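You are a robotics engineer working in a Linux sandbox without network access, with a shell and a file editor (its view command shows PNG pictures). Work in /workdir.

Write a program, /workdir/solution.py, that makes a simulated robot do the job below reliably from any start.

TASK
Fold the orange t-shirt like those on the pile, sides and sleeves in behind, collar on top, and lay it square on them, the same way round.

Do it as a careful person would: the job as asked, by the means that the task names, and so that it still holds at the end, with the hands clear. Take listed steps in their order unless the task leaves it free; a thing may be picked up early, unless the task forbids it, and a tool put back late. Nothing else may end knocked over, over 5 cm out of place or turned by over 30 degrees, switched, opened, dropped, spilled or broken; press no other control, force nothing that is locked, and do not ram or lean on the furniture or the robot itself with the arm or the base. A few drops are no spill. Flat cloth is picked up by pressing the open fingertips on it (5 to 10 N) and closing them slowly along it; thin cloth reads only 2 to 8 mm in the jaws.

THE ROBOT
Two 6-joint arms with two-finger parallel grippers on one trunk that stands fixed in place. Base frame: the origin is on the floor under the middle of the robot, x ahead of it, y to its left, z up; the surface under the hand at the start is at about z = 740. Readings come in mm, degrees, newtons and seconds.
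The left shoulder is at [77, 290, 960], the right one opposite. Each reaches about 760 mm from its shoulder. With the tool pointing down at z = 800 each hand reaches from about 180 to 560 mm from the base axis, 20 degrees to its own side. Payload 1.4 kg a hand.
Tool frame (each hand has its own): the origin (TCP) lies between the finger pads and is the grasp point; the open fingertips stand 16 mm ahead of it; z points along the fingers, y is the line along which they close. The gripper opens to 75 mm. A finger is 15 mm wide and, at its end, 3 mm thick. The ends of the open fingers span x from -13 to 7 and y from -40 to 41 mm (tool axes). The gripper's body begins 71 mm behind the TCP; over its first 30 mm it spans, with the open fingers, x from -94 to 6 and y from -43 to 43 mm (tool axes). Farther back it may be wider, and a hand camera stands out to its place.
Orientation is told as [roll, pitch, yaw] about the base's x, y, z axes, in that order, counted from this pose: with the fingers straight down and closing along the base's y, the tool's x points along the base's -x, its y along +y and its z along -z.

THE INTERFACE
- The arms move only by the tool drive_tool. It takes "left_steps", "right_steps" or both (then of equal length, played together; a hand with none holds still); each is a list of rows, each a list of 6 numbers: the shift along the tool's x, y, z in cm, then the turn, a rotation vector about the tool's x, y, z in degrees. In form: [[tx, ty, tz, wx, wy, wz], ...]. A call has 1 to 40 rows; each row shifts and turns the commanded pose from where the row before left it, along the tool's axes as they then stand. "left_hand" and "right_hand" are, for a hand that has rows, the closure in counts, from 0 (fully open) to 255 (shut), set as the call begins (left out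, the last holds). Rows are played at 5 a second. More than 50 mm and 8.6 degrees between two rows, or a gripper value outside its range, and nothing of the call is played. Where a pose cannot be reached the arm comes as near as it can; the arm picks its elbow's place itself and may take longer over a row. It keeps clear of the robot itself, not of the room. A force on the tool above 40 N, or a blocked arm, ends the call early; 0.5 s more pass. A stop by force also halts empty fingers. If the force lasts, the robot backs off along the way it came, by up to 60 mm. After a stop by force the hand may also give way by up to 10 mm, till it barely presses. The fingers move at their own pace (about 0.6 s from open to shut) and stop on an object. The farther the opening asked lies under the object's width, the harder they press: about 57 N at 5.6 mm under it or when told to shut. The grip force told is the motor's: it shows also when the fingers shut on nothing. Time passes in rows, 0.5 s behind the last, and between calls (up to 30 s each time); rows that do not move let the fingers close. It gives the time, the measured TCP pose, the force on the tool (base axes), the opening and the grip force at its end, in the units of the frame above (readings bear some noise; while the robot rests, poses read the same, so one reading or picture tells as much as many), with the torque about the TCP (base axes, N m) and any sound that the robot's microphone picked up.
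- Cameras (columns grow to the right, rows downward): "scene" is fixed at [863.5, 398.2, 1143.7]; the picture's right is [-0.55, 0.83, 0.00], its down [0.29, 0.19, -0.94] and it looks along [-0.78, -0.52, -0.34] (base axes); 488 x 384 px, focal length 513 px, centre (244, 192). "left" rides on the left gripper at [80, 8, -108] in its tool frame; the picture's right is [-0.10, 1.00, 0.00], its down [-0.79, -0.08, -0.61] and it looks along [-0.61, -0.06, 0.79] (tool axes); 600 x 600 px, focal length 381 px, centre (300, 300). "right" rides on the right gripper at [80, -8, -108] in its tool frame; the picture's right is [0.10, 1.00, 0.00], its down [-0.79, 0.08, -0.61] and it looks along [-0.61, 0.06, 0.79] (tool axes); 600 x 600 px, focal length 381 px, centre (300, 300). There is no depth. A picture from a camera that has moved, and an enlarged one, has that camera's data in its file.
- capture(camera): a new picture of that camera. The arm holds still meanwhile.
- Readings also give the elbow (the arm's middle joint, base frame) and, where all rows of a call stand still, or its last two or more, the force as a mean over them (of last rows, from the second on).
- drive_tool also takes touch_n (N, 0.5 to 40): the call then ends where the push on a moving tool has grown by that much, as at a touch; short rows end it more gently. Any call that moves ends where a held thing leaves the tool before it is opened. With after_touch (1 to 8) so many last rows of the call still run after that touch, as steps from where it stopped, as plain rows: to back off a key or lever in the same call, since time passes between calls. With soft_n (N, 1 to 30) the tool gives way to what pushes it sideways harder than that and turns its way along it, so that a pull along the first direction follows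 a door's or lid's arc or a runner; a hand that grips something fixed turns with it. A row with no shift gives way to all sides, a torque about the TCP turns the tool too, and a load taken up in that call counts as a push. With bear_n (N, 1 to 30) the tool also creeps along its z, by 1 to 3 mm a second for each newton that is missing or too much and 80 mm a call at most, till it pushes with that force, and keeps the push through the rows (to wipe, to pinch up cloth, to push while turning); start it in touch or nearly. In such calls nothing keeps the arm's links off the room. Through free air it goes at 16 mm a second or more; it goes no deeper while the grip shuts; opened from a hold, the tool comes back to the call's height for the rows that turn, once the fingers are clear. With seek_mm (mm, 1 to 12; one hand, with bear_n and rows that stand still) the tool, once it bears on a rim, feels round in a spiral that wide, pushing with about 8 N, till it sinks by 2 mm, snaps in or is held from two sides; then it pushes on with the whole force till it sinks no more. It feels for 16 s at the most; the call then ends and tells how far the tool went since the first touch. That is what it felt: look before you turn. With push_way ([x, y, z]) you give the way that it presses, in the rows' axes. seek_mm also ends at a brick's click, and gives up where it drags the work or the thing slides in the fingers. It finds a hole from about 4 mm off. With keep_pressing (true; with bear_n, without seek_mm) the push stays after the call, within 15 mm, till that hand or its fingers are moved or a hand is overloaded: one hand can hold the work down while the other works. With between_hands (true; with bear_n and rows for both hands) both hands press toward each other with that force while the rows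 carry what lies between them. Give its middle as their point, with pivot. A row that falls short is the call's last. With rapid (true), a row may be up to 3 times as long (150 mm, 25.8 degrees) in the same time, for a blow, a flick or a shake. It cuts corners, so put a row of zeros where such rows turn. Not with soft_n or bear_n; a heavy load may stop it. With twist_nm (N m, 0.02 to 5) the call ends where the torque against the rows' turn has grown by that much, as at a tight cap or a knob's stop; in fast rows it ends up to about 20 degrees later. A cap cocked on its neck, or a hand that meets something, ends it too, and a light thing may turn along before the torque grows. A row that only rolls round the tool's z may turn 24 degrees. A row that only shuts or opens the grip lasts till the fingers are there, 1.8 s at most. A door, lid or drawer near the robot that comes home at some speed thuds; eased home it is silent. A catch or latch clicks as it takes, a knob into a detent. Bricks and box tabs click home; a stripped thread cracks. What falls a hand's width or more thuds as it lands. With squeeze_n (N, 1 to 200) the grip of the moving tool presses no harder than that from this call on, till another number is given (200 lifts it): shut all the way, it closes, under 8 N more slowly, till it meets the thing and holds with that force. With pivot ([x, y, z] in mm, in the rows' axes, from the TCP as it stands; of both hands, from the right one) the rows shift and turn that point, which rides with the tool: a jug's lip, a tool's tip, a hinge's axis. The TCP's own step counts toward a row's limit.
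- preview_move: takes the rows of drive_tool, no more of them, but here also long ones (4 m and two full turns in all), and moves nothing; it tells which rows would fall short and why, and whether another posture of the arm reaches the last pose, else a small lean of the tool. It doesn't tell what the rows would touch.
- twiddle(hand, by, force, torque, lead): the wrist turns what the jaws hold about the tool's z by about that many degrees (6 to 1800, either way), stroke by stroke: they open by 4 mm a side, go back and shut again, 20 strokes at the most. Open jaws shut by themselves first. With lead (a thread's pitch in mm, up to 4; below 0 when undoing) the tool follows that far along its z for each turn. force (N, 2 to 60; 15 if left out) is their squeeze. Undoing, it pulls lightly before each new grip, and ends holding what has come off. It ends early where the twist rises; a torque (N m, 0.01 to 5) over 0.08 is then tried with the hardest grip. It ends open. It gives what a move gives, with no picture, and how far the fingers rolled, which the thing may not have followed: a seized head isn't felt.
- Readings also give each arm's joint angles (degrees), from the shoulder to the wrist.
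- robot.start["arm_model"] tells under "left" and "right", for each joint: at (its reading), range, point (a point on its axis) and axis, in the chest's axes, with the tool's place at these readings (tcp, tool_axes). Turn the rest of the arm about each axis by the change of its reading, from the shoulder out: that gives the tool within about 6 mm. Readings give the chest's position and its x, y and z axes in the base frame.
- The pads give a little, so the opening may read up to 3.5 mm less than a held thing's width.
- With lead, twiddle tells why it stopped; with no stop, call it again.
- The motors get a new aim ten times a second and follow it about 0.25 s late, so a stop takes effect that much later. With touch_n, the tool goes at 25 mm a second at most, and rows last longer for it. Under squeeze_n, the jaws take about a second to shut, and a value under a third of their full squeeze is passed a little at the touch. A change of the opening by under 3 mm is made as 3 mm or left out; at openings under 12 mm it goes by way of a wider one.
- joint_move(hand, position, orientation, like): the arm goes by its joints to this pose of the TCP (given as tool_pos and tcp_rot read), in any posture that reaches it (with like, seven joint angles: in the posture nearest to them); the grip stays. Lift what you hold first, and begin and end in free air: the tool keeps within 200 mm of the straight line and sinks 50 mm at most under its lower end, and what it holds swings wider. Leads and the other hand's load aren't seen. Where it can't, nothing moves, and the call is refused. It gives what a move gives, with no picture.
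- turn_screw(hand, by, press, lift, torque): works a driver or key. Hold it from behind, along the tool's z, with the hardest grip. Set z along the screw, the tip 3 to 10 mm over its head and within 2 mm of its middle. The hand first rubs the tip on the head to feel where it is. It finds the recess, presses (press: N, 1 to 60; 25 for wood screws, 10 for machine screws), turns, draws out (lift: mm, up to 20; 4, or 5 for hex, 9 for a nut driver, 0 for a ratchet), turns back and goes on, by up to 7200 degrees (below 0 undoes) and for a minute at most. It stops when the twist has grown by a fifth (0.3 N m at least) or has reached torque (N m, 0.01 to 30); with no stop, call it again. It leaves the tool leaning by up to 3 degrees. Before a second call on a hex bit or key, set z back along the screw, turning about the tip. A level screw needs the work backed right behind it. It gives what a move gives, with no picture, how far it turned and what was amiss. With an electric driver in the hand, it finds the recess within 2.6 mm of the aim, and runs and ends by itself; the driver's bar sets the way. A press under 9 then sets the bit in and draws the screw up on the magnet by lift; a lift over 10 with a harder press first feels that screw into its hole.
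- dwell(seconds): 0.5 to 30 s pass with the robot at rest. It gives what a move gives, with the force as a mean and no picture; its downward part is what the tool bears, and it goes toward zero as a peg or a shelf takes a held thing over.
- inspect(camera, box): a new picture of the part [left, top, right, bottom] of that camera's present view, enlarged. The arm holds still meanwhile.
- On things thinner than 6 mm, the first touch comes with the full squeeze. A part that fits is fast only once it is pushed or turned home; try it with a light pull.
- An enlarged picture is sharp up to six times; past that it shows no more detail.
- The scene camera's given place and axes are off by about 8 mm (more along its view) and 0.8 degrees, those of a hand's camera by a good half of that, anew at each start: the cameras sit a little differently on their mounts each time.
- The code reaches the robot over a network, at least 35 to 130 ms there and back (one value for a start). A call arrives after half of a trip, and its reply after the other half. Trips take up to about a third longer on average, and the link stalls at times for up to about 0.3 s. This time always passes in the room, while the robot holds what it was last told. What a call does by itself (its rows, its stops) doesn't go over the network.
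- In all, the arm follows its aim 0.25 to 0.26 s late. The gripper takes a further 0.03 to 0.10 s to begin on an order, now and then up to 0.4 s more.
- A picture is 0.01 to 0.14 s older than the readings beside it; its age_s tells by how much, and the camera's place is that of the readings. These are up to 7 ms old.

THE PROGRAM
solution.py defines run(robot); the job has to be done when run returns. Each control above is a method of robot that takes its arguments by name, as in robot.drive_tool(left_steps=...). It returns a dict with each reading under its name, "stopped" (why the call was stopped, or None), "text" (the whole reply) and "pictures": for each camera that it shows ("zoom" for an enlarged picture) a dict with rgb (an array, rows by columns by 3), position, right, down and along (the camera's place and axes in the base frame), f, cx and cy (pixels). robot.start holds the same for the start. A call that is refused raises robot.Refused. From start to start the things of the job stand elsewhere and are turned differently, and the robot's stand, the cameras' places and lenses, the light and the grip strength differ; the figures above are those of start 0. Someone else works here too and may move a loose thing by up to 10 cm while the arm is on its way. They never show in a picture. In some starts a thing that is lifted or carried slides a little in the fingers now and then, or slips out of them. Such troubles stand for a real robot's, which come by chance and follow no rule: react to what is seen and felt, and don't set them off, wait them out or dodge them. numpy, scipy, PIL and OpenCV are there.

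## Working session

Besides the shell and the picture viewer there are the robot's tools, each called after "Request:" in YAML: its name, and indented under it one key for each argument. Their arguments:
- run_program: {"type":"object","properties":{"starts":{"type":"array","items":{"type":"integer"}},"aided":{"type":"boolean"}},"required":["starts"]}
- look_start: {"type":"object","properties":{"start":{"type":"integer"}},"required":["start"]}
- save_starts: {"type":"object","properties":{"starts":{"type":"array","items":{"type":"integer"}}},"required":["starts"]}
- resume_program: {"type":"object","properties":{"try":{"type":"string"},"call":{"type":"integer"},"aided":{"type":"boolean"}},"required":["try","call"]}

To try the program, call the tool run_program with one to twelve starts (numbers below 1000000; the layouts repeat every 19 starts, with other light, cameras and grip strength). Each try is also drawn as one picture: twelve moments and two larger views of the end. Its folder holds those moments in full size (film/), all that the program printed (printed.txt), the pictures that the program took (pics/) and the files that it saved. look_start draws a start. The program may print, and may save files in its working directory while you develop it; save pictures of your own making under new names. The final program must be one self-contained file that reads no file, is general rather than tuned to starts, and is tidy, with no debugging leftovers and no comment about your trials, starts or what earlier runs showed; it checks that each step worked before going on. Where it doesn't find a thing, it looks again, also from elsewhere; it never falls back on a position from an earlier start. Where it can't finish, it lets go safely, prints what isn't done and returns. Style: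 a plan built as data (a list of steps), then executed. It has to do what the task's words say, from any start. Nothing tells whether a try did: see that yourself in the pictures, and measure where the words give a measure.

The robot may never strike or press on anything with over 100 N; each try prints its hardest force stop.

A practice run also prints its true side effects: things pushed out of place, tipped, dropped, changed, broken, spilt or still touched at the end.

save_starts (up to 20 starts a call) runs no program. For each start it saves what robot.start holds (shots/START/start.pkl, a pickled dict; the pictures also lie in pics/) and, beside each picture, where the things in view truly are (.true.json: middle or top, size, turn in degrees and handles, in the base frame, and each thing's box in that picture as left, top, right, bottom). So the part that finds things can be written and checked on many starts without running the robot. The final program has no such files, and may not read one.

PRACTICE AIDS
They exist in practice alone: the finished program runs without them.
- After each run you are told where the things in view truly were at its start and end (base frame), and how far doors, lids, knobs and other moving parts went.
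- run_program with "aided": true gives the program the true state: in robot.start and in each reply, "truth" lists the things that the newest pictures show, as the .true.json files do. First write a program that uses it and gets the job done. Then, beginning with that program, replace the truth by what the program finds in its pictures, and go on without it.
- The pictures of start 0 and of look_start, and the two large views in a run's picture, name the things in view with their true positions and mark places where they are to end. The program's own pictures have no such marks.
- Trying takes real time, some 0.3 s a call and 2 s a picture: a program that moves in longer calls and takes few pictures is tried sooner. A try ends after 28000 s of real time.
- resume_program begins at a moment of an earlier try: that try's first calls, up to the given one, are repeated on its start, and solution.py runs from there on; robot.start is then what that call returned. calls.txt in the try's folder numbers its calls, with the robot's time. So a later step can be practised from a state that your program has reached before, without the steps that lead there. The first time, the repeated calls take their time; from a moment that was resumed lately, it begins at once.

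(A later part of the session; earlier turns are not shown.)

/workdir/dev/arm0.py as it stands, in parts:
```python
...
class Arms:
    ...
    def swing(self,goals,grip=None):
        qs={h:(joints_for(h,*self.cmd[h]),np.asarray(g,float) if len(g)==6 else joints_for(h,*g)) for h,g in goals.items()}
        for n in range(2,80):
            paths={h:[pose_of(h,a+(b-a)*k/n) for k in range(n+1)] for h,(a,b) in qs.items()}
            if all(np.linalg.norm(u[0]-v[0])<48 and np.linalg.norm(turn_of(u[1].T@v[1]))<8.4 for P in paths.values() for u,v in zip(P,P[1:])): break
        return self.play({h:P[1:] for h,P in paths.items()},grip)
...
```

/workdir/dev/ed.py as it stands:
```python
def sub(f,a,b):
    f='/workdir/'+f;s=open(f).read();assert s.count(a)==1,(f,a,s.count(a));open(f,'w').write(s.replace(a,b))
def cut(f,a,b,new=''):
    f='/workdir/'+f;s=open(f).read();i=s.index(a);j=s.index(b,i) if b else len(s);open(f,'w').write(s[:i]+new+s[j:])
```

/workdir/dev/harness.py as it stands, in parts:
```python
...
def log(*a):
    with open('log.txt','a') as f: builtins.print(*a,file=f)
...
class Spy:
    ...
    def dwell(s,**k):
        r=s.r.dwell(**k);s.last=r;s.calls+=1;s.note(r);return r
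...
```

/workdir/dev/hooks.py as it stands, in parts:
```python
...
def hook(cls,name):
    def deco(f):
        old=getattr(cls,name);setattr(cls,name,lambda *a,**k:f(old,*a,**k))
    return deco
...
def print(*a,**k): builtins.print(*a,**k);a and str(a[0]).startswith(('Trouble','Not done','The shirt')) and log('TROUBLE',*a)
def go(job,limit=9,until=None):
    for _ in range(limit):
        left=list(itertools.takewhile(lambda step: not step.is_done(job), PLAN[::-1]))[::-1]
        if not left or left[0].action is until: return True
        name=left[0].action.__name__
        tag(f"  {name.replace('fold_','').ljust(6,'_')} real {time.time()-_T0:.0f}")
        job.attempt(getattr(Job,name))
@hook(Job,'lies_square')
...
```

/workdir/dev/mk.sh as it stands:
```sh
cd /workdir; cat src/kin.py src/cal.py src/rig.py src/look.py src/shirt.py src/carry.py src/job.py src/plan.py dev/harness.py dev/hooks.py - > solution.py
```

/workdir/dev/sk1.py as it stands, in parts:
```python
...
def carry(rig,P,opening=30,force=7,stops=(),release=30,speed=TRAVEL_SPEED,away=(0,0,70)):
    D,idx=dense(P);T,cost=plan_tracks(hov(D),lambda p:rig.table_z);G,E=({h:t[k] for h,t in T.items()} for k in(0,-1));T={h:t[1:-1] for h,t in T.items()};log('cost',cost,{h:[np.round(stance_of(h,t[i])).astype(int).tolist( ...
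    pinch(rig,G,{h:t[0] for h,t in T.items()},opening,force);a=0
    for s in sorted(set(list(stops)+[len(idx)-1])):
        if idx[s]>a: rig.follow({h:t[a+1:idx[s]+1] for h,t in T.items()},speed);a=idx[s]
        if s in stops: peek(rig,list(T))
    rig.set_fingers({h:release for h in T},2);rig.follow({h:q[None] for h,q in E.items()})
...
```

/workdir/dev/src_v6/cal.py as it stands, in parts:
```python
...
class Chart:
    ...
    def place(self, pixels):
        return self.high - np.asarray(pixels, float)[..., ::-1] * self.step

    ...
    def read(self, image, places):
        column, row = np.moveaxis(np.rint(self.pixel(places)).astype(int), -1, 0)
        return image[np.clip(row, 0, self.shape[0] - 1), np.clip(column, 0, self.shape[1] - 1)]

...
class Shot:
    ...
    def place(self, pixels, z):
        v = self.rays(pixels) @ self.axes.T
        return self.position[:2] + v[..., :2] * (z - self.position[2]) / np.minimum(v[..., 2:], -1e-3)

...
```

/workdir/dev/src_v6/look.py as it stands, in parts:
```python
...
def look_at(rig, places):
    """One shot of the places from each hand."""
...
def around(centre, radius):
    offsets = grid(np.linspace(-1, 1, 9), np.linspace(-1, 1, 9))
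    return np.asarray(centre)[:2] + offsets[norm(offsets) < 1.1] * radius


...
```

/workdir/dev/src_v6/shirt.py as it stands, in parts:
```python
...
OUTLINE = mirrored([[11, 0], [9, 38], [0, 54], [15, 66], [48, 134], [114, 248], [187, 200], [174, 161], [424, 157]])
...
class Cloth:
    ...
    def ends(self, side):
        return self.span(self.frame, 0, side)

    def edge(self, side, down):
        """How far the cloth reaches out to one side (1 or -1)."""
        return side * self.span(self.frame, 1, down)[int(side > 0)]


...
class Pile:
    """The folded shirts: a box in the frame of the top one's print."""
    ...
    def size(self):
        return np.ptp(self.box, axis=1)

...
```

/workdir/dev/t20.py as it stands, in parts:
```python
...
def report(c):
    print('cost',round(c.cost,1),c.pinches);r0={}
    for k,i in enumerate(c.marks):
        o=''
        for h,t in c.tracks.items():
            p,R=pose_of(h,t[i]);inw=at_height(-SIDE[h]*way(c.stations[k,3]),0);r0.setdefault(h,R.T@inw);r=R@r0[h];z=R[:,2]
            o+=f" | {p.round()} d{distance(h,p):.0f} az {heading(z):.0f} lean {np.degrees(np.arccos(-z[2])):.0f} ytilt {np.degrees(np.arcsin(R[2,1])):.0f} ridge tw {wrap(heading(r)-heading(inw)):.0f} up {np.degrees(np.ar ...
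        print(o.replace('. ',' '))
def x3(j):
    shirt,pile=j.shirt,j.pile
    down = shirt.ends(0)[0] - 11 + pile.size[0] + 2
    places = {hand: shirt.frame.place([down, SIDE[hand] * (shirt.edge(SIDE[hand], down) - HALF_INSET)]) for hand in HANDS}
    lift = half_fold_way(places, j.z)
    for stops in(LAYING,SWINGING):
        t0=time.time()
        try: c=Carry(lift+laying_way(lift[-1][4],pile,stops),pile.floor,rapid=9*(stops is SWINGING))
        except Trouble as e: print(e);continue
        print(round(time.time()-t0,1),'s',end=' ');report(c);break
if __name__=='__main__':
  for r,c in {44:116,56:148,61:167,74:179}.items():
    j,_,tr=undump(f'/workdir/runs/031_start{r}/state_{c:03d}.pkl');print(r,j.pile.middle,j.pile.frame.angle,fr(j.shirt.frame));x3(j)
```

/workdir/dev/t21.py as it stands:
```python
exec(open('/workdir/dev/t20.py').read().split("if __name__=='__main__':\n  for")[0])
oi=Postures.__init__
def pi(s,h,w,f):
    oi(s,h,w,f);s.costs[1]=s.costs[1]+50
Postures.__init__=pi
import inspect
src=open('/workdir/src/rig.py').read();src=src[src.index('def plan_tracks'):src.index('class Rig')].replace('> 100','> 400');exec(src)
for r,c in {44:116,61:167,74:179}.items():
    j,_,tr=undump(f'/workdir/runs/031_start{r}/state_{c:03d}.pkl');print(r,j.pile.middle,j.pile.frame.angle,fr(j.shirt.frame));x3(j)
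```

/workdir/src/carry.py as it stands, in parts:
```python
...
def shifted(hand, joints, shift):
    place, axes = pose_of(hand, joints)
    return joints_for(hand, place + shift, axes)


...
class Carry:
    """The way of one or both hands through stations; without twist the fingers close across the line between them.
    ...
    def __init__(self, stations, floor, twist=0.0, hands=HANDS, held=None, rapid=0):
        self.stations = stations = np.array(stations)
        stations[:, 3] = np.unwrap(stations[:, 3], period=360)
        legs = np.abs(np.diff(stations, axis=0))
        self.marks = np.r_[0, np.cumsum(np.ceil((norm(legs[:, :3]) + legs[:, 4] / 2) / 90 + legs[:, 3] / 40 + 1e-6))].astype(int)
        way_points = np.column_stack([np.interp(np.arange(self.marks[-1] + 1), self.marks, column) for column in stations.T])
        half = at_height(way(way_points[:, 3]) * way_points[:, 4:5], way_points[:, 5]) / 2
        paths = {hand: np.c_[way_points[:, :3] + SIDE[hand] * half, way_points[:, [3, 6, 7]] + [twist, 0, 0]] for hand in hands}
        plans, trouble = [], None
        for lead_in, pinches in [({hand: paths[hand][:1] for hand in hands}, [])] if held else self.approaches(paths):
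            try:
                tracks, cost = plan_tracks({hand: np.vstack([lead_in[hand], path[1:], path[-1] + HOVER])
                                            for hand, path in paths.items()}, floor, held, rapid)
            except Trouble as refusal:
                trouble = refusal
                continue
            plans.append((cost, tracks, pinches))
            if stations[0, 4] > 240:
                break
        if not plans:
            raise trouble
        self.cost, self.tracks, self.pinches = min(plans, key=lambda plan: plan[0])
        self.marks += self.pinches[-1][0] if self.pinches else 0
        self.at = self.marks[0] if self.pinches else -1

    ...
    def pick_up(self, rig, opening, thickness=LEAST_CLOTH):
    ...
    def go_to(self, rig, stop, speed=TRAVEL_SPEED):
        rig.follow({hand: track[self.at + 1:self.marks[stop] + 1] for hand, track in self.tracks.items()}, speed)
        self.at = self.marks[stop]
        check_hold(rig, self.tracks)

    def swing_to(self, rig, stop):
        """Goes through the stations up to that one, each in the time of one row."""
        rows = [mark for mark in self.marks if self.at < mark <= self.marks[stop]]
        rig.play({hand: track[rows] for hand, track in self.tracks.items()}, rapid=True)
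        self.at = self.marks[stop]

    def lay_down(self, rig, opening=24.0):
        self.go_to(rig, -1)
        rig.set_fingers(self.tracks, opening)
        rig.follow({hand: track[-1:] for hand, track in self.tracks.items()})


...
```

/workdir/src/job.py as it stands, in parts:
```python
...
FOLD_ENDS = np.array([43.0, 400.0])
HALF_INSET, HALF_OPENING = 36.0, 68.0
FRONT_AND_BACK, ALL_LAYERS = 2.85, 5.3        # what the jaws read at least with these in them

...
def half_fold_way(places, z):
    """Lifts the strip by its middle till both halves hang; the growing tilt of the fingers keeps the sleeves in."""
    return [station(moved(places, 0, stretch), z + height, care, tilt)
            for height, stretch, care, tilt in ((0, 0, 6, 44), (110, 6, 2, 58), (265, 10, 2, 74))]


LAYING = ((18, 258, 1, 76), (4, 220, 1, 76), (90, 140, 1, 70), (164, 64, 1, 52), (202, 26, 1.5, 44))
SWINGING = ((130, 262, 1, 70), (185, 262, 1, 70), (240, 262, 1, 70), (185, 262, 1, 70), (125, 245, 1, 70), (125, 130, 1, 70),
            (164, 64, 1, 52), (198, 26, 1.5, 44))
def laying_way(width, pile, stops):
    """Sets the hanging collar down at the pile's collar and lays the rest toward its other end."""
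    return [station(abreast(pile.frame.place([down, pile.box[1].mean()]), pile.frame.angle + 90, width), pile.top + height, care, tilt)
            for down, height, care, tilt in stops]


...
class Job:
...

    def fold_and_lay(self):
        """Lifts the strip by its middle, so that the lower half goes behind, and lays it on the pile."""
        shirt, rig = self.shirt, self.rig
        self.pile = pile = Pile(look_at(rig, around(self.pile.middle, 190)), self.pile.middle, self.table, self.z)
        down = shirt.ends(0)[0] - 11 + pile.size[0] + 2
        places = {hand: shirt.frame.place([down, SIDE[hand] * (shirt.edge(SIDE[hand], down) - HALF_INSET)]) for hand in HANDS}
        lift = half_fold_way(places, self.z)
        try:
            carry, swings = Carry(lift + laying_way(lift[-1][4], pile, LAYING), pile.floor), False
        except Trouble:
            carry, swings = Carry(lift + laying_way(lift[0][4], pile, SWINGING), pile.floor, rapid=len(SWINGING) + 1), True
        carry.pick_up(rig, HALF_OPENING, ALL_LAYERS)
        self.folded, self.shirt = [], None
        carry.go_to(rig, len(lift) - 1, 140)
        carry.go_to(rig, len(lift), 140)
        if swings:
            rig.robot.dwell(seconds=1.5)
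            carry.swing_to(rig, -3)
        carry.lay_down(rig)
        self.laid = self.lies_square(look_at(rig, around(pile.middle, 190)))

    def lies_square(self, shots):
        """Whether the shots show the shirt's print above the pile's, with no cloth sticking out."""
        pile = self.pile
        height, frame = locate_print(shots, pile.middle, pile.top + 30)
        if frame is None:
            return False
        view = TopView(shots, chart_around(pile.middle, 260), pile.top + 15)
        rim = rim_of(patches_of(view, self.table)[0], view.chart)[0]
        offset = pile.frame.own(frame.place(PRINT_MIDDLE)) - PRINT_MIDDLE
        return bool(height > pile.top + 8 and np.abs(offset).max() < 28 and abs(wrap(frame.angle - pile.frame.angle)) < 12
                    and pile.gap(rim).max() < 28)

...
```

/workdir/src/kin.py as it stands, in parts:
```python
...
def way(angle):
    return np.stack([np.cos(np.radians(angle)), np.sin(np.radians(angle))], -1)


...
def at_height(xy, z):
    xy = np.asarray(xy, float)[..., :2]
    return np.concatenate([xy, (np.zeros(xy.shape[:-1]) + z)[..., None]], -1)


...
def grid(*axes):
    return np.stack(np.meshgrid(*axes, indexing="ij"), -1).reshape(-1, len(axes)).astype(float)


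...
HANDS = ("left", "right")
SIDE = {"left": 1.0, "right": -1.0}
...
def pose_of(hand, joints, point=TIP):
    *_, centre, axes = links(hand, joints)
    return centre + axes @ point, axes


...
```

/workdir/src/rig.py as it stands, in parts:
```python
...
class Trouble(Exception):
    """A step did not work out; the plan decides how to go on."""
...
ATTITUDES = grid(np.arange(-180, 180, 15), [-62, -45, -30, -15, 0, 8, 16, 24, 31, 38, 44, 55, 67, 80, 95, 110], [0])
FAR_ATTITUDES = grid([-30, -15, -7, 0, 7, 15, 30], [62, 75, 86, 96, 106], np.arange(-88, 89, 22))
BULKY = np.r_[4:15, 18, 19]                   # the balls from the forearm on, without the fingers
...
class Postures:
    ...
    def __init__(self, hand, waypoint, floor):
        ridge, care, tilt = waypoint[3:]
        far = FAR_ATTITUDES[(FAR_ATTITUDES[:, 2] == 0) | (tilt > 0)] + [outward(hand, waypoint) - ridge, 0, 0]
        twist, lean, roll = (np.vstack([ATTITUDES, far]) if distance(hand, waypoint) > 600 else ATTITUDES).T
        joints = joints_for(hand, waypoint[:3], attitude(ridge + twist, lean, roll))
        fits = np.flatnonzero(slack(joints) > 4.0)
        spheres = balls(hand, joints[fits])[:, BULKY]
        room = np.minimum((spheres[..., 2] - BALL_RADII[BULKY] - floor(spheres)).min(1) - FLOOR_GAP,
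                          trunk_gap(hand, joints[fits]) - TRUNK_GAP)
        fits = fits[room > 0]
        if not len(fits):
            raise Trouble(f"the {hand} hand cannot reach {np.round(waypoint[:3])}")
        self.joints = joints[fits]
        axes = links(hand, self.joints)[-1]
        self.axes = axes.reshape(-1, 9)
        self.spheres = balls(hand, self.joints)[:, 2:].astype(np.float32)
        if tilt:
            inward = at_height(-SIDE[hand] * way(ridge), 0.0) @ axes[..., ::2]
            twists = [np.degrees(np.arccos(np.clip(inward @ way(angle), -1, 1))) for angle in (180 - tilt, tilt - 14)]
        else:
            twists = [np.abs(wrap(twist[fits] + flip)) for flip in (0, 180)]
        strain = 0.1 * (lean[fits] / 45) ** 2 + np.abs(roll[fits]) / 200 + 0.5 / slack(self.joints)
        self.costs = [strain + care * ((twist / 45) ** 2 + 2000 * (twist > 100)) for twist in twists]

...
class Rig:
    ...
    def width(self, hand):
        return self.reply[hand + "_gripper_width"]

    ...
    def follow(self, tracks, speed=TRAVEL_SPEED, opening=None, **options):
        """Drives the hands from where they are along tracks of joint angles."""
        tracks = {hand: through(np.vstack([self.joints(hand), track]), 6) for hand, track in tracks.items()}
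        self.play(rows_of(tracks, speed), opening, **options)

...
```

```bash
cd /workdir; python3 - <<'E'
exec(open('dev/ed.py').read())
sub('src/rig.py','''            inward = at_height(-SIDE[hand] * way(ridge), 0.0) @ axes[..., ::2]
            twists = [np.degrees(np.arccos(np.clip(inward @ way(angle), -1, 1))) for angle in (180 - tilt, tilt - 14)]
''','''            level, rise = way(tilt - PINCH_TILT)
            wanted = at_height(-SIDE[hand] * way(ridge) * level, rise) @ axes[..., ::2]
            twists = [np.degrees(np.arccos(np.clip(wanted @ way(angle), -1, 1))) for angle in (180 - PINCH_TILT, PINCH_TILT - 14)]
''')
sub('src/rig.py',"BULKY = ","PINCH_TILT = 44.0                             # lets two hands pinch a hand's width apart\nBULKY = ")
sub('src/rig.py',"grid([-30, -15, -7, 0, 7, 15, 30], [62, 75, 86, 96, 106], np.arange(-88, 89, 22))","grid([-45, -30, -18, -8, 0, 8, 18, 30, 45], [62, 75, 86, 96, 106], np.arange(-88, 89, 22))")
sub('src/carry.py',"plans.append((cost, tracks, pinches))","plans.append((cost + 4 * len(pinches[1:]), tracks, pinches))")
E
sh dev/mk.sh </dev/null; python3 dev/t21.py; python3 dev/t20.py
```

```text
44 [ 450.5 -204.7] 1.0 [470 122]@14
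1.5 s cost 18.3 [(1, ('left', 'right'))]
 | [436 171 739.] d397 az -76 lean 44 ytilt -0 ridge tw 0 up 0 q6 -63 | [462  65 739.] d543 az 104 lean 38 ytilt -0 ridge tw 0 up 0 q6 -64
 | [435 174 849.] d396 az -76 lean 55 ytilt -0 ridge tw 0 up 11 q6 -65 | [463  62 849.] d542 az 104 lean 44 ytilt -0 ridge tw -0 up 6 q6 -65
 | [ 435  176 1004.] d395 az -76 lean 67 ytilt 0 ridge tw 0 up 23 q6 -65 | [ 464   60 1004.] d541 az 104 lean 67 ytilt 0 ridge tw -0 up 29 q6 -61
 | [ 546 -143 1033.] d658 az -87 lean 75 ytilt -0 ridge tw 2 up 31 q6 -22 | [ 548 -263 1033.] d489 az 61 lean 55 ytilt -0 ridge tw -30 up 17 q6 -58
 | [ 560 -143  995.] d668 az -87 lean 75 ytilt -0 ridge tw 2 up 31 q6 -22 | [ 562 -263  995.] d503 az 61 lean 55 ytilt 0 ridge tw -30 up 17 q6 -58
 | [ 474 -144  915.] d607 az -92 lean 62 ytilt 0 ridge tw -3 up 18 q6 -35 | [ 476 -264  915.] d418 az 76 lean 55 ytilt -0 ridge tw -15 up 17 q6 -87
 | [ 400 -146  839.] d560 az -89 lean 44 ytilt 0 ridge tw 0 up -0 q6 -34 | [ 402 -266  839.] d344 az 91 lean 44 ytilt -0 ridge tw -0 up 6 q6 -105
 | [ 362 -146  801.] d539 az -89 lean 38 ytilt -0 ridge tw 0 up -6 q6 -32 | [ 364 -266  801.] d306 az 91 lean 44 ytilt 0 ridge tw -0 up 6 q6 -106
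61 [ 775.6 -134.7] 47.0 [486 145]@17
the left hand cannot reach [ 799.  -24. 1033.]
3.2 s cost 58.2 [(1, ('left', 'right'))]
 | [451 190 742.] d407 az -73 lean 44 ytilt -0 ridge tw 0 up 0 q6 -62 | [483  88 742.] d574 az 107 lean 44 ytilt 0 ridge tw 0 up 0 q6 -68
 | [451 192 852.] d405 az -73 lean 55 ytilt -0 ridge tw 0 up 11 q6 -64 | [484  86 852.] d573 az 107 lean 67 ytilt 0 ridge tw -0 up 23 q6 -66
 | [ 450  194 1007.] d404 az -73 lean 67 ytilt -0 ridge tw 0 up 23 q6 -63 | [ 485   84 1007.] d572 az 92 lean 67 ytilt 0 ridge tw -15 up 23 q6 -39
 | [ 723 -106 1037.] d777 az -39 lean 96 ytilt 0 ridge tw 4 up 52 q6 1 | [ 808 -185 1037.] d757 az 39 lean 106 ytilt -21 ridge tw -69 up 56 q6 -10
 | [ 685 -146 1037.] d768 az -43 lean 95 ytilt 0 ridge tw 0 up 51 q6 1 | [ 770 -225 1037.] d714 az 51 lean 106 ytilt -42 ridge tw -42 up 44 q6 -22
 | [ 648 -187 1037.] d763 az -48 lean 96 ytilt 0 ridge tw -5 up 52 q6 1 | [ 733 -266 1037.] d674 az 48 lean 106 ytilt -42 ridge tw -46 up 44 q6 -21
 | [ 685 -146 1037.] d768 az -43 lean 95 ytilt 0 ridge tw 0 up 51 q6 1 | [ 770 -225 1037.] d714 az 51 lean 106 ytilt -42 ridge tw -42 up 44 q6 -22
 | [ 726 -102 1020.] d778 az -39 lean 96 ytilt 0 ridge tw 4 up 52 q6 1 | [ 811 -182 1020.] d760 az 39 lean 106 ytilt -21 ridge tw -69 up 56 q6 -10
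 | [ 726 -102  905.] d778 az -39 lean 86 ytilt 22 ridge tw -16 up 38 q6 -23 | [ 811 -182  905.] d760 az 39 lean 86 ytilt -22 ridge tw -78 up 38 q6 -25
 | [ 700 -131  839.] d771 az -42 lean 86 ytilt 44 ridge tw -33 up 28 q6 -45 | [ 785 -210  839.] d730 az 37 lean 75 ytilt -21 ridge tw -82 up 28 q6 -33
 | [ 677 -156  801.] d767 az -54 lean 75 ytilt 42 ridge tw -43 up 19 q6 -49 | [ 761 -235  801.] d704 az 35 lean 62 ytilt -19 ridge tw -85 up 15 q6 -41
74 [ 721.9 -186.4] 49.5 [470 125]@15
the arms would be in each other's way
4.1 s cost 55.0 [(1, ('left', 'right'))]
 | [450 173 738.] d410 az -75 lean 44 ytilt -0 ridge tw 0 up 0 q6 -62 | [477  75 738.] d561 az 105 lean 44 ytilt -0 ridge tw 0 up 0 q6 -66
 | [450 176 848.] d409 az -75 lean 55 ytilt -0 ridge tw 0 up 11 q6 -63 | [478  72 848.] d560 az 105 lean 55 ytilt 0 ridge tw 0 up 11 q6 -66
 | [ 449  178 1003.] d408 az -75 lean 67 ytilt -0 ridge tw 0 up 23 q6 -62 | [ 479   70 1003.] d559 az 90 lean 67 ytilt 0 ridge tw -15 up 23 q6 -37
 | [ 669 -162 1036.] d765 az -56 lean 95 ytilt -0 ridge tw -15 up 51 q6 2 | [ 754 -235 1036.] d697 az 50 lean 96 ytilt -44 ridge tw -51 up 36 q6 -35
 | [ 633 -204 1036.] d763 az -56 lean 95 ytilt -0 ridge tw -15 up 51 q6 2 | [ 719 -277 1036.] d659 az 47 lean 96 ytilt -22 ridge tw -69 up 47 q6 -13
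 | [ 598 -246 1036.] d766 az -56 lean 95 ytilt -0 ridge tw -15 up 51 q6 1 | [ 683 -318 1036.] d623 az 43 lean 96 ytilt -22 ridge tw -73 up 47 q6 -12
 | [ 633 -204 1036.] d763 az -56 lean 95 ytilt -0 ridge tw -15 up 51 q6 2 | [ 719 -277 1036.] d659 az 47 lean 96 ytilt -22 ridge tw -69 up 47 q6 -13
 | [ 672 -158 1019.] d765 az -56 lean 95 ytilt -0 ridge tw -15 up 51 q6 2 | [ 758 -231 1019.] d701 az 51 lean 96 ytilt -44 ridge tw -51 up 36 q6 -35
 | [ 672 -158  904.] d765 az -55 lean 86 ytilt -22 ridge tw 6 up 38 q6 20 | [ 758 -231  904.] d701 az 51 lean 86 ytilt -44 ridge tw -54 up 28 q6 -50
 | [ 647 -188  838.] d763 az -40 lean 75 ytilt -21 ridge tw 18 up 28 q6 22 | [ 732 -261  838.] d673 az 48 lean 75 ytilt -21 ridge tw -73 up 28 q6 -43
 | [ 625 -214  800.] d764 az -42 lean 75 ytilt -42 ridge tw 30 up 19 q6 43 | [ 710 -286  800.] d650 az 46 lean 62 ytilt -19 ridge tw -77 up 15 q6 -55
44 [ 450.5 -204.7] 1.0 [470 122]@14
1.5 s cost 18.3 [(1, ('left', 'right'))]
 | [436 171 739.] d397 az -76 lean 44 ytilt -0 ridge tw 0 up 0 q6 -63 | [462  65 739.] d543 az 104 lean 38 ytilt -0 ridge tw 0 up 0 q6 -64
 | [435 174 849.] d396 az -76 lean 55 ytilt -0 ridge tw 0 up 11 q6 -65 | [463  62 849.] d542 az 104 lean 44 ytilt -0 ridge tw -0 up 6 q6 -65
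 | [ 435  176 1004.] d395 az -76 lean 67 ytilt 0 ridge tw 0 up 23 q6 -65 | [ 464   60 1004.] d541 az 104 lean 67 ytilt 0 ridge tw -0 up 29 q6 -61
 | [ 546 -143 1033.] d658 az -87 lean 75 ytilt -0 ridge tw 2 up 31 q6 -22 | [ 548 -263 1033.] d489 az 61 lean 55 ytilt -0 ridge tw -30 up 17 q6 -58
 | [ 560 -143  995.] d668 az -87 lean 75 ytilt -0 ridge tw 2 up 31 q6 -22 | [ 562 -263  995.] d503 az 61 lean 55 ytilt 0 ridge tw -30 up 17 q6 -58
 | [ 474 -144  915.] d607 az -92 lean 62 ytilt 0 ridge tw -3 up 18 q6 -35 | [ 476 -264  915.] d418 az 76 lean 55 ytilt -0 ridge tw -15 up 17 q6 -87
 | [ 400 -146  839.] d560 az -89 lean 44 ytilt 0 ridge tw 0 up -0 q6 -34 | [ 402 -266  839.] d344 az 91 lean 44 ytilt -0 ridge tw -0 up 6 q6 -105
 | [ 362 -146  801.] d539 az -89 lean 38 ytilt -0 ridge tw 0 up -6 q6 -32 | [ 364 -266  801.] d306 az 91 lean 44 ytilt 0 ridge tw -0 up 6 q6 -106
56 [ 521.  -291.4] 3.5 [501 138]@14
1.6 s cost 24.0 [(1, ('left', 'right'))]
 | [473 190 738.] d427 az -76 lean 44 ytilt -0 ridge tw 0 up 0 q6 -66 | [500  84 738.] d584 az 104 lean 44 ytilt -0 ridge tw 0 up 0 q6 -66
 | [472 193 848.] d426 az -76 lean 55 ytilt 0 ridge tw 0 up 11 q6 -68 | [501  81 848.] d583 az 104 lean 55 ytilt -0 ridge tw 0 up 11 q6 -65
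 | [ 472  195 1003.] d425 az -76 lean 67 ytilt -0 ridge tw 0 up 23 q6 -69 | [ 501   79 1003.] d582 az 89 lean 55 ytilt -0 ridge tw -15 up 11 q6 -44
 | [ 613 -226 1031.] d764 az -62 lean 86 ytilt 44 ridge tw -9 up 28 q6 -45 | [ 621 -345 1031.] d562 az 48 lean 67 ytilt -0 ridge tw -45 up 23 q6 -43
 | [ 627 -225  993.] d773 az -61 lean 86 ytilt 44 ridge tw -9 up 28 q6 -45 | [ 635 -344  993.] d576 az 48 lean 67 ytilt 0 ridge tw -45 up 23 q6 -42
 | [ 542 -231  913.] d716 az -72 lean 67 ytilt -0 ridge tw 15 up 23 q6 -13 | [ 549 -349  913.] d491 az 63 lean 55 ytilt -0 ridge tw -30 up 11 q6 -79
 | [ 468 -235  837.] d673 az -83 lean 62 ytilt -0 ridge tw 4 up 18 q6 -20 | [ 475 -354  837.] d418 az 79 lean 44 ytilt 0 ridge tw -15 up -0 q6 -102
 | [ 430 -237  799.] d652 az -86 lean 55 ytilt 0 ridge tw 0 up 11 q6 -24 | [ 437 -356  799.] d381 az 94 lean 31 ytilt 0 ridge tw 0 up -13 q6 -113
61 [ 775.6 -134.7] 47.0 [486 145]@17
the left hand cannot reach [ 799.  -24. 1033.]
3.2 s cost 58.2 [(1, ('left', 'right'))]
 | [451 190 742.] d407 az -73 lean 44 ytilt -0 ridge tw 0 up 0 q6 -62 | [483  88 742.] d574 az 107 lean 44 ytilt 0 ridge tw 0 up 0 q6 -68
 | [451 192 852.] d405 az -73 lean 55 ytilt -0 ridge tw 0 up 11 q6 -64 | [484  86 852.] d573 az 107 lean 67 ytilt 0 ridge tw -0 up 23 q6 -66
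 | [ 450  194 1007.] d404 az -73 lean 67 ytilt -0 ridge tw 0 up 23 q6 -63 | [ 485   84 1007.] d572 az 92 lean 67 ytilt 0 ridge tw -15 up 23 q6 -39
 | [ 723 -106 1037.] d777 az -39 lean 96 ytilt 0 ridge tw 4 up 52 q6 1 | [ 808 -185 1037.] d757 az 39 lean 106 ytilt -21 ridge tw -69 up 56 q6 -10
 | [ 685 -146 1037.] d768 az -43 lean 95 ytilt 0 ridge tw 0 up 51 q6 1 | [ 770 -225 1037.] d714 az 51 lean 106 ytilt -42 ridge tw -42 up 44 q6 -22
 | [ 648 -187 1037.] d763 az -48 lean 96 ytilt 0 ridge tw -5 up 52 q6 1 | [ 733 -266 1037.] d674 az 48 lean 106 ytilt -42 ridge tw -46 up 44 q6 -21
 | [ 685 -146 1037.] d768 az -43 lean 95 ytilt 0 ridge tw 0 up 51 q6 1 | [ 770 -225 1037.] d714 az 51 lean 106 ytilt -42 ridge tw -42 up 44 q6 -22
 | [ 726 -102 1020.] d778 az -39 lean 96 ytilt 0 ridge tw 4 up 52 q6 1 | [ 811 -182 1020.] d760 az 39 lean 106 ytilt -21 ridge tw -69 up 56 q6 -10
 | [ 726 -102  905.] d778 az -39 lean 86 ytilt 22 ridge tw -16 up 38 q6 -23 | [ 811 -182  905.] d760 az 39 lean 86 ytilt -22 ridge tw -78 up 38 q6 -25
 | [ 700 -131  839.] d771 az -42 lean 86 ytilt 44 ridge tw -33 up 28 q6 -45 | [ 785 -210  839.] d730 az 37 lean 75 ytilt -21 ridge tw -82 up 28 q6 -33
 | [ 677 -156  801.] d767 az -54 lean 75 ytilt 42 ridge tw -43 up 19 q6 -49 | [ 761 -235  801.] d704 az 35 lean 62 ytilt -19 ridge tw -85 up 15 q6 -41
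74 [ 721.9 -186.4] 49.5 [470 125]@15
the hands would wring the cloth or meet each other
4.2 s cost 55.0 [(1, ('left', 'right'))]
 | [450 173 738.] d410 az -75 lean 44 ytilt -0 ridge tw 0 up 0 q6 -62 | [477  75 738.] d561 az 105 lean 44 ytilt -0 ridge tw 0 up 0 q6 -66
 | [450 176 848.] d409 az -75 lean 55 ytilt -0 ridge tw 0 up 11 q6 -63 | [478  72 848.] d560 az 105 lean 55 ytilt 0 ridge tw 0 up 11 q6 -66
 | [ 449  178 1003.] d408 az -75 lean 67 ytilt -0 ridge tw 0 up 23 q6 -62 | [ 479   70 1003.] d559 az 90 lean 67 ytilt 0 ridge tw -15 up 23 q6 -37
 | [ 669 -162 1036.] d765 az -56 lean 95 ytilt -0 ridge tw -15 up 51 q6 2 | [ 754 -235 1036.] d697 az 50 lean 96 ytilt -44 ridge tw -51 up 36 q6 -35
 | [ 633 -204 1036.] d763 az -56 lean 95 ytilt -0 ridge tw -15 up 51 q6 2 | [ 719 -277 1036.] d659 az 47 lean 96 ytilt -22 ridge tw -69 up 47 q6 -13
 | [ 598 -246 1036.] d766 az -56 lean 95 ytilt -0 ridge tw -15 up 51 q6 1 | [ 683 -318 1036.] d623 az 43 lean 96 ytilt -22 ridge tw -73 up 47 q6 -12
 | [ 633 -204 1036.] d763 az -56 lean 95 ytilt -0 ridge tw -15 up 51 q6 2 | [ 719 -277 1036.] d659 az 47 lean 96 ytilt -22 ridge tw -69 up 47 q6 -13
 | [ 672 -158 1019.] d765 az -56 lean 95 ytilt -0 ridge tw -15 up 51 q6 2 | [ 758 -231 1019.] d701 az 51 lean 96 ytilt -44 ridge tw -51 up 36 q6 -35
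 | [ 672 -158  904.] d765 az -55 lean 86 ytilt -22 ridge tw 6 up 38 q6 20 | [ 758 -231  904.] d701 az 51 lean 86 ytilt -44 ridge tw -54 up 28 q6 -50
 | [ 647 -188  838.] d763 az -40 lean 75 ytilt -21 ridge tw 18 up 28 q6 22 | [ 732 -261  838.] d673 az 48 lean 75 ytilt -21 ridge tw -73 up 28 q6 -43
 | [ 625 -214  800.] d764 az -42 lean 75 ytilt -42 ridge tw 30 up 19 q6 43 | [ 710 -286  800.] d650 az 46 lean 62 ytilt -19 ridge tw -77 up 15 q6 -55
```

```bash
cd /workdir; python3 - <<'E'
exec(open('dev/ed.py').read())
cut('src/job.py','    def fold_and_lay','    def lies_square','''    def half_fold_carry(self):
        """The way from the strip's middle to the pile, and whether the pile is so far off that it takes a swing."""
        shirt, pile = self.shirt, self.pile
        down = shirt.ends(0)[0] - OUTLINE[0, 0] + pile.size[0] + 2
        for inset, stops in ((36, LAYING), (24, LAYING), (24, SWINGING)):
            places = {hand: shirt.frame.place([down, SIDE[hand] * (shirt.edge(SIDE[hand], down) - inset)]) for hand in HANDS}
            lift, swings = half_fold_way(places, self.z), stops is SWINGING
            try:
                return Carry(lift + laying_way(lift[-1][4] - 8 * swings, pile, stops), pile.floor, rapid=swings * (len(stops) + 1)), swings
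            except Trouble:
                continue
        raise Trouble("the hands cannot take the shirt to the pile")

    def fold_and_lay(self):
        """Lifts the strip by its middle, so that the lower half goes behind, and lays it on the pile."""
        rig = self.rig
        self.pile = Pile(look_at(rig, around(self.pile.middle, 190)), self.pile.middle, self.table, self.z)
        carry, swings = self.half_fold_carry()
        carry.pick_up(rig, 68, ALL_LAYERS)
        self.folded, self.shirt = [], None
        carry.go_to(rig, 2, 140)
        carry.go_to(rig, 3, 140)
        if swings:
            rig.robot.dwell(seconds=1.5)
            carry.swing_to(rig, -3)
        carry.lay_down(rig)
        self.laid = self.lies_square(look_at(rig, around(self.pile.middle, 190)))

''')
sub('src/job.py',"HALF_INSET, HALF_OPENING = 36.0, 68.0\n","")
sub('dev/hooks.py',"def go(job,limit=9,until=None):\n    for _ in range(limit):\n","def go(job,limit=9,until=None,secs=1e9):\n    for _ in range(limit):\n")
sub('dev/hooks.py',"        name=left[0].action.__name__\n","        name=left[0].action.__name__\n        if time.time()-_T0>secs+{'fold_second_side':120,'fold_and_lay':300}.get(name,0): return\n")
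cut('dev/t20.py','def x3(j)',"if __name__=='__main__':\n  for",'''def x3(j):
    t0=time.time();c,s=j.half_fold_carry();print(s,round(time.time()-t0,1),'s',end=' ');report(c)
''')
E
cat >> dev/hooks.py <<'E'
_ps=press_and_shut
def press_and_shut(rig,goals,opening):
    _ps(rig,goals,opening);log('PINCH',opening,*[f'{h[0]}{rig.width(h)}' for h in goals])
E
sh dev/mk.sh </dev/null; python3 dev/t20.py | tail -24
cat > dev/r1.py <<'E'
@hook(Job,'fold_and_lay')
def _(old,s):
    old(s);s.laid=False
def run(robot):
    go(Job(robot),40,secs=2300)
E
sh dev/mk.sh < dev/r1.py
```

```text
 | [448 201 742.] d400 az -73 lean 44 ytilt -0 ridge tw 0 up 0 q6 -64 | [487  77 742.] d569 az 107 lean 44 ytilt 0 ridge tw 0 up 0 q6 -70
 | [447 204 852.] d399 az -73 lean 55 ytilt -0 ridge tw 0 up 11 q6 -66 | [488  74 852.] d568 az 107 lean 67 ytilt 0 ridge tw 0 up 23 q6 -69
 | [ 446  206 1007.] d398 az -73 lean 67 ytilt 0 ridge tw 0 up 23 q6 -67 | [ 488   72 1007.] d567 az 92 lean 67 ytilt -0 ridge tw -15 up 23 q6 -40
 | [ 717 -101 1037.] d770 az -43 lean 95 ytilt 0 ridge tw 0 up 51 q6 1 | [ 814 -191 1037.] d762 az 38 lean 106 ytilt -21 ridge tw -70 up 56 q6 -10
 | [ 680 -141 1037.] d760 az -43 lean 86 ytilt 0 ridge tw -0 up 42 q6 -1 | [ 776 -231 1037.] d719 az 51 lean 106 ytilt -42 ridge tw -43 up 44 q6 -22
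 | [ 642 -181 1037.] d755 az -48 lean 86 ytilt 0 ridge tw -5 up 42 q6 -1 | [ 739 -271 1037.] d679 az 47 lean 106 ytilt -61 ridge tw -41 up 28 q6 -44
 | [ 680 -141 1037.] d760 az -43 lean 86 ytilt 0 ridge tw -0 up 42 q6 -1 | [ 776 -231 1037.] d719 az 51 lean 106 ytilt -74 ridge tw -39 up 12 q6 -67
 | [ 720  -97 1020.] d771 az -49 lean 96 ytilt -0 ridge tw -6 up 52 q6 3 | [ 817 -187 1020.] d765 az 38 lean 106 ytilt -74 ridge tw -51 up 12 q6 -77
 | [720 -97 905.] d771 az -49 lean 86 ytilt -0 ridge tw -6 up 42 q6 -2 | [ 817 -187  905.] d765 az 38 lean 96 ytilt -84 ridge tw -52 up 6 q6 -84
 | [ 694 -126  839.] d763 az -42 lean 75 ytilt 21 ridge tw -17 up 28 q6 -24 | [ 790 -216  839.] d735 az 52 lean 86 ytilt -86 ridge tw -39 up -1 q6 -94
 | [ 671 -150  801.] d759 az -36 lean 75 ytilt 42 ridge tw -25 up 19 q6 -43 | [ 767 -240  801.] d710 az 50 lean 75 ytilt -75 ridge tw -40 up -9 q6 -108
74 [ 721.9 -186.4] 49.5 [470 125]@15
True 7.6 s cost 45.4 [(1, ('left', 'right'))]
 | [447 185 738.] d404 az -75 lean 44 ytilt 0 ridge tw 0 up -0 q6 -64 | [481  63 738.] d556 az 105 lean 44 ytilt -0 ridge tw 0 up 0 q6 -68
 | [447 188 848.] d402 az -75 lean 55 ytilt 0 ridge tw 0 up 11 q6 -66 | [481  61 848.] d555 az 105 lean 55 ytilt 0 ridge tw 0 up 11 q6 -68
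 | [ 446  190 1003.] d401 az -75 lean 67 ytilt -0 ridge tw -0 up 23 q6 -66 | [ 482   59 1003.] d554 az 90 lean 67 ytilt 0 ridge tw -15 up 23 q6 -39
 | [ 663 -157 1036.] d757 az -45 lean 86 ytilt -0 ridge tw -5 up 42 q6 -1 | [ 760 -240 1036.] d703 az 50 lean 106 ytilt -42 ridge tw -46 up 44 q6 -22
 | [ 627 -199 1036.] d755 az -49 lean 86 ytilt 0 ridge tw -9 up 42 q6 -1 | [ 725 -282 1036.] d665 az 47 lean 106 ytilt -42 ridge tw -49 up 44 q6 -21
 | [ 592 -240 1036.] d758 az -53 lean 86 ytilt -0 ridge tw -13 up 42 q6 -1 | [ 689 -324 1036.] d629 az 43 lean 106 ytilt -21 ridge tw -68 up 56 q6 3
 | [ 627 -199 1036.] d755 az -49 lean 86 ytilt 0 ridge tw -9 up 42 q6 -1 | [ 725 -282 1036.] d665 az 47 lean 106 ytilt -42 ridge tw -49 up 44 q6 -21
 | [ 666 -153 1019.] d757 az -45 lean 86 ytilt -0 ridge tw -4 up 42 q6 -1 | [ 764 -236 1019.] d706 az 50 lean 106 ytilt -61 ridge tw -41 up 28 q6 -44
 | [ 666 -153  904.] d757 az -45 lean 75 ytilt 0 ridge tw -4 up 31 q6 -3 | [ 764 -236  904.] d706 az 50 lean 96 ytilt -65 ridge tw -44 up 21 q6 -57
 | [ 641 -183  838.] d755 az -48 lean 75 ytilt -21 ridge tw 10 up 28 q6 19 | [ 738 -266  838.] d679 az 48 lean 86 ytilt -86 ridge tw -46 up -1 q6 -94
 | [ 619 -209  800.] d756 az -50 lean 75 ytilt -42 ridge tw 22 up 19 q6 40 | [ 716 -292  800.] d656 az 46 lean 75 ytilt -75 ridge tw -47 up -9 q6 -109
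```

```bash
cd /workdir; python3 - <<'E'
exec(open('dev/ed.py').read())
sub('src/carry.py','''        rig.follow({hand: track[-1:] for hand, track in self.tracks.items()})
''','''        rig.follow({hand: [shifted(hand, track[-2], -28 * pose_of(hand, track[-2])[1][:, 2]), track[-1]]
                    for hand, track in self.tracks.items()})
''')
E
sh dev/mk.sh < dev/r1.py; python3 -c "import solution"
```

```text
(no output)
```

Request:
run_program:
  starts: [1007,1008,1009,1010,1011,1013,1016,1017,1019,1023,1024,1025]
  aided: true

```text
start 1007: the program ran to its end; ended at 296 s after 148 calls; force stops 1, the hardest at 40 N; side effects: none; picture: runs/034_start1007/film.png
truly, at the start (base frame, mm): orange t-shirt middle [498.0, 46.0, 766.0], its own corners (two of the hem, then the upper outer ends) [[516.0, 40.0, 741.0], [480.0, 96.0, 741.0], [457.0, 132.0, 745.0], [565.0, -26.0, 741.0]], the middle of its top edge [494.0, 161.0, 741.0], 24% lying open; folded orange t-shirt middle [463.0, -353.0, 771.0], turned -89.0 degrees; folded orange t-shirt middle [461.0, -350.0, 750.0], turned -91.0 degrees
truly, at the end (base frame, mm): orange t-shirt middle [371.0, -137.0, 756.0], its own corners (two of the hem, then the upper outer ends) [[546.0, -90.0, 749.0], [504.0, -225.0, 749.0], [388.0, -137.0, 744.0], [291.0, 61.0, 742.0]], the middle of its top edge [405.0, -73.0, 748.0], 36% lying open; folded orange t-shirt middle [463.0, -353.0, 771.0], turned -89.0 degrees; folded orange t-shirt middle [461.0, -350.0, 750.0], turned -91.0 degrees
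Trouble: a move was cut short: stopped in row 4 (right hand): the force on the tool passed its limit at 40 N (the readings are from after the stop); the commanded pose is now the measured one

start 1008: the program ran to its end; ended at 375 s after 168 calls; force stops 0; side effects: none; picture: runs/034_start1008/film.png
truly, at the start (base frame, mm): orange t-shirt middle [482.0, 164.0, 766.0], its own corners (two of the hem, then the upper outer ends) [[495.0, 178.0, 741.0], [429.0, 169.0, 741.0], [387.0, 162.0, 745.0], [576.0, 196.0, 741.0]], the middle of its top edge [376.0, 208.0, 741.0], 24% lying open
truly, at the end (base frame, mm): orange t-shirt middle [788.0, -145.0, 800.0], its own corners (two of the hem, then the upper outer ends) [[819.0, -60.0, 787.0], [834.0, -99.0, 784.0], [845.0, -89.0, 790.0], [808.0, -129.0, 810.0]], the middle of its top edge [870.0, -65.0, 783.0], 26% lying open

start 1009: the program ran to its end; ended at 257 s after 133 calls; force stops 0; side effects: none; picture: runs/034_start1009/film.png
truly, at the start (base frame, mm): orange t-shirt middle [483.0, 260.0, 766.0], its own corners (two of the hem, then the upper outer ends) [[502.0, 256.0, 741.0], [461.0, 308.0, 741.0], [434.0, 341.0, 745.0], [559.0, 196.0, 741.0]], the middle of its top edge [467.0, 374.0, 741.0], 24% lying open; folded orange t-shirt middle [513.0, -203.0, 771.0], turned -89.0 degrees; folded orange t-shirt middle [511.0, -200.0, 750.0], turned -91.0 degrees
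truly, at the end (base frame, mm): orange t-shirt middle [552.0, 145.0, 744.0], its own corners (two of the hem, then the upper outer ends) [[378.0, -52.0, 747.0], [655.0, -62.0, 746.0], [721.0, 189.0, 741.0], [324.0, 275.0, 741.0]], the middle of its top edge [571.0, 337.0, 742.0], 91% lying open; folded orange t-shirt middle [513.0, -203.0, 771.0], turned -89.0 degrees; folded orange t-shirt middle [511.0, -200.0, 750.0], turned -91.0 degrees

start 1010: the program ran to its end; ended at 284 s after 145 calls; force stops 0; side effects: none; picture: runs/034_start1010/film.png
truly, at the start (base frame, mm): orange t-shirt middle [537.0, 170.0, 766.0], its own corners (two of the hem, then the upper outer ends) [[556.0, 166.0, 741.0], [514.0, 218.0, 741.0], [488.0, 251.0, 745.0], [613.0, 106.0, 741.0]], the middle of its top edge [521.0, 283.0, 741.0], 24% lying open; folded orange t-shirt middle [463.0, -253.0, 771.0], turned -89.0 degrees; folded orange t-shirt middle [461.0, -250.0, 750.0], turned -91.0 degrees
truly, at the end (base frame, mm): orange t-shirt middle [416.0, 107.0, 747.0], its own corners (two of the hem, then the upper outer ends) [[254.0, -84.0, 747.0], [474.0, -79.0, 742.0], [659.0, 192.0, 745.0], [268.0, 179.0, 743.0]], the middle of its top edge [419.0, 297.0, 742.0], 80% lying open

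start 1011: the program ran to its end; ended at 276 s after 140 calls; force stops 0; side effects: none; picture: runs/034_start1011/film.png
truly, at the start (base frame, mm): orange t-shirt middle [513.0, 196.0, 766.0], its own corners (two of the hem, then the upper outer ends) [[531.0, 201.0, 741.0], [470.0, 228.0, 741.0], [432.0, 245.0, 745.0], [609.0, 174.0, 741.0]], the middle of its top edge [446.0, 290.0, 741.0], 24% lying open
truly, at the end (base frame, mm): orange t-shirt middle [524.0, 142.0, 750.0], its own corners (two of the hem, then the upper outer ends) [[322.0, 155.0, 742.0], [378.0, 58.0, 742.0], [623.0, -30.0, 748.0], [614.0, 178.0, 745.0]], the middle of its top edge [706.0, 214.0, 745.0], 61% lying open

start 1013: the program ran to its end; ended at 292 s after 136 calls; force stops 0; side effects: none; picture: runs/034_start1013/film.png
truly, at the start (base frame, mm): orange t-shirt middle [530.0, 174.0, 766.0], its own corners (two of the hem, then the upper outer ends) [[546.0, 164.0, 741.0], [524.0, 227.0, 741.0], [510.0, 266.0, 745.0], [580.0, 88.0, 741.0]], the middle of its top edge [553.0, 286.0, 741.0], 24% lying open; folded orange t-shirt middle [463.0, -203.0, 771.0], turned -89.0 degrees; folded orange t-shirt middle [461.0, -200.0, 750.0], turned -91.0 degrees
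truly, at the end (base frame, mm): orange t-shirt middle [519.0, 260.0, 759.0], its own corners (two of the hem, then the upper outer ends) [[429.0, 154.0, 749.0], [463.0, 62.0, 752.0], [612.0, 318.0, 756.0], [594.0, 299.0, 764.0]], the middle of its top edge [643.0, 254.0, 742.0], 35% lying open; folded orange t-shirt middle [463.0, -203.0, 771.0], turned -89.0 degrees; folded orange t-shirt middle [461.0, -200.0, 750.0], turned -91.0 degrees

start 1016: the program crashed; ended at 240 s after 122 calls; force stops 0; side effects: none; picture: runs/034_start1016/film.png
truly, at the start (base frame, mm): orange t-shirt middle [473.0, 46.0, 766.0], its own corners (two of the hem, then the upper outer ends) [[488.0, 35.0, 741.0], [473.0, 100.0, 741.0], [462.0, 141.0, 745.0], [515.0, -43.0, 741.0]], the middle of its top edge [506.0, 156.0, 741.0], 24% lying open; folded orange t-shirt middle [513.0, -303.0, 771.0], turned -89.0 degrees; folded orange t-shirt middle [511.0, -300.0, 750.0], turned -91.0 degrees
truly, at the end (base frame, mm): orange t-shirt middle [508.0, -306.0, 795.0], its own corners (two of the hem, then the upper outer ends) [[579.0, -310.0, 790.0], [520.0, -373.0, 790.0], [601.0, -290.0, 794.0], [576.0, -320.0, 790.0]], the middle of its top edge [638.0, -298.0, 773.0], 32% lying open; folded orange t-shirt middle [513.0, -303.0, 771.0], turned -89.0 degrees; folded orange t-shirt middle [511.0, -300.0, 750.0], turned -91.0 degrees
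Traceback (most recent call last):
  File "solution.py", line 1790, in run
    go(Job(robot),40,secs=2300)
    ~~^^^^^^^^^^^^^^^^^^^^^^^^^
  File "solution.py", line 1776, in go
    job.attempt(getattr(Job,name))
    ~~~~~~~~~~~^^^^^^^^^^^^^^^^^^^
  File "solution.py", line 1631, in attempt
    return next_action(self)
  File "solution.py", line 1479, in spread
    for edge, places in self.holds():
                        ~~~~~~~~~~^^
  File "solution.py", line 1459, in holds
    yield from ((None, places) for places in self.corner_pairs())
  File "solution.py", line 1459, in <genexpr>
    yield from ((None, places) for places in self.corner_pairs())
                                             ~~~~~~~~~~~~~~~~~^^
  File "solution.py", line 1432, in corner_pairs
    points = self.free_rim()
  File "solution.py", line 1420, in free_rim
    points = self.shirt.inset(18)
  File "solution.py", line 918, in inset
    return np.vstack([rim_of(part, self.chart)[0] for part in parts_of(self.depth > depth, self.chart, 100)])
           ~~~~~~~~~^^^^^^^^^^^^^^^^^^^^^^^^^^^^^^^^^^^^^^^^^^^^^^^^^^^^^^^^^^^^^^^^^^^^^^^^^^^^^^^^^^^^^^^^^
ValueError: need at least one array to concatenate

start 1017: the program ran to its end; ended at 302 s after 137 calls; force stops 0; side effects: none; picture: runs/034_start1017/film.png
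truly, at the start (base frame, mm): orange t-shirt middle [498.0, 52.0, 766.0], its own corners (two of the hem, then the upper outer ends) [[513.0, 40.0, 741.0], [500.0, 106.0, 741.0], [492.0, 147.0, 745.0], [536.0, -40.0, 741.0]], the middle of its top edge [537.0, 160.0, 741.0], 24% lying open; folded orange t-shirt middle [463.0, -303.0, 771.0], turned -89.0 degrees; folded orange t-shirt middle [461.0, -300.0, 750.0], turned -91.0 degrees
truly, at the end (base frame, mm): orange t-shirt middle [506.0, 84.0, 746.0], its own corners (two of the hem, then the upper outer ends) [[271.0, 91.0, 742.0], [327.0, -86.0, 742.0], [668.0, -75.0, 748.0], [607.0, 89.0, 746.0]], the middle of its top edge [689.0, 182.0, 742.0], 72% lying open; folded orange t-shirt middle [463.0, -303.0, 771.0], turned -89.0 degrees

start 1019: the program ran to its end; ended at 285 s after 140 calls; force stops 0; side effects: none; picture: runs/034_start1019/film.png
truly, at the start (base frame, mm): orange t-shirt middle [486.0, 245.0, 766.0], its own corners (two of the hem, then the upper outer ends) [[505.0, 247.0, 741.0], [451.0, 285.0, 741.0], [416.0, 308.0, 745.0], [577.0, 205.0, 741.0]], the middle of its top edge [438.0, 350.0, 741.0], 24% lying open; folded orange t-shirt middle [463.0, -203.0, 771.0], turned -89.0 degrees; folded orange t-shirt middle [461.0, -200.0, 750.0], turned -91.0 degrees
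truly, at the end (base frame, mm): orange t-shirt middle [495.0, 41.0, 756.0], its own corners (two of the hem, then the upper outer ends) [[342.0, 193.0, 747.0], [459.0, 184.0, 748.0], [529.0, 16.0, 768.0], [442.0, 161.0, 771.0]], the middle of its top edge [622.0, 5.0, 749.0], 34% lying open

start 1023: the program ran to its end; ended at 317 s after 144 calls; force stops 0; side effects: none; picture: runs/034_start1023/film.png
truly, at the start (base frame, mm): orange t-shirt middle [469.0, 178.0, 766.0], its own corners (two of the hem, then the upper outer ends) [[486.0, 168.0, 741.0], [463.0, 231.0, 741.0], [447.0, 270.0, 745.0], [521.0, 93.0, 741.0]], the middle of its top edge [489.0, 291.0, 741.0], 24% lying open; folded orange t-shirt middle [513.0, -253.0, 771.0], turned -89.0 degrees; folded orange t-shirt middle [511.0, -250.0, 750.0], turned -91.0 degrees
truly, at the end (base frame, mm): orange t-shirt middle [488.0, -250.0, 797.0], its own corners (two of the hem, then the upper outer ends) [[551.0, -221.0, 783.0], [568.0, -331.0, 786.0], [543.0, -217.0, 803.0], [528.0, -283.0, 792.0]], the middle of its top edge [606.0, -217.0, 784.0], 29% lying open; folded orange t-shirt middle [513.0, -253.0, 771.0], turned -89.0 degrees; folded orange t-shirt middle [511.0, -250.0, 750.0], turned -91.0 degrees

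start 1024: the program ran to its end; ended at 277 s after 130 calls; force stops 0; side effects: none; picture: runs/034_start1024/film.png
truly, at the start (base frame, mm): orange t-shirt middle [401.0, 89.0, 766.0], its own corners (two of the hem, then the upper outer ends) [[420.0, 91.0, 741.0], [366.0, 130.0, 741.0], [331.0, 154.0, 745.0], [491.0, 49.0, 741.0]], the middle of its top edge [354.0, 194.0, 741.0], 24% lying open
truly, at the end (base frame, mm): orange t-shirt middle [552.0, 166.0, 744.0], its own corners (two of the hem, then the upper outer ends) [[361.0, -9.0, 745.0], [633.0, -70.0, 742.0], [706.0, 257.0, 741.0], [346.0, 325.0, 744.0]], the middle of its top edge [599.0, 353.0, 742.0], 92% lying open

start 1025: the program ran to its end; ended at 266 s after 122 calls; force stops 0; side effects: none; picture: runs/034_start1025/film.png
truly, at the start (base frame, mm): orange t-shirt middle [487.0, 41.0, 766.0], its own corners (two of the hem, then the upper outer ends) [[501.0, 28.0, 741.0], [493.0, 94.0, 741.0], [487.0, 136.0, 745.0], [518.0, -53.0, 741.0]], the middle of its top edge [533.0, 147.0, 741.0], 24% lying open; folded orange t-shirt middle [513.0, -303.0, 771.0], turned -89.0 degrees; folded orange t-shirt middle [511.0, -300.0, 750.0], turned -91.0 degrees
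truly, at the end (base frame, mm): orange t-shirt middle [531.0, 22.0, 754.0], its own corners (two of the hem, then the upper outer ends) [[429.0, 199.0, 744.0], [483.0, 160.0, 761.0], [582.0, 40.0, 753.0], [426.0, 103.0, 762.0]], the middle of its top edge [640.0, -1.0, 742.0], 31% lying open; folded orange t-shirt middle [513.0, -303.0, 771.0], turned -89.0 degrees; folded orange t-shirt middle [511.0, -300.0, 750.0], turned -91.0 degrees
```

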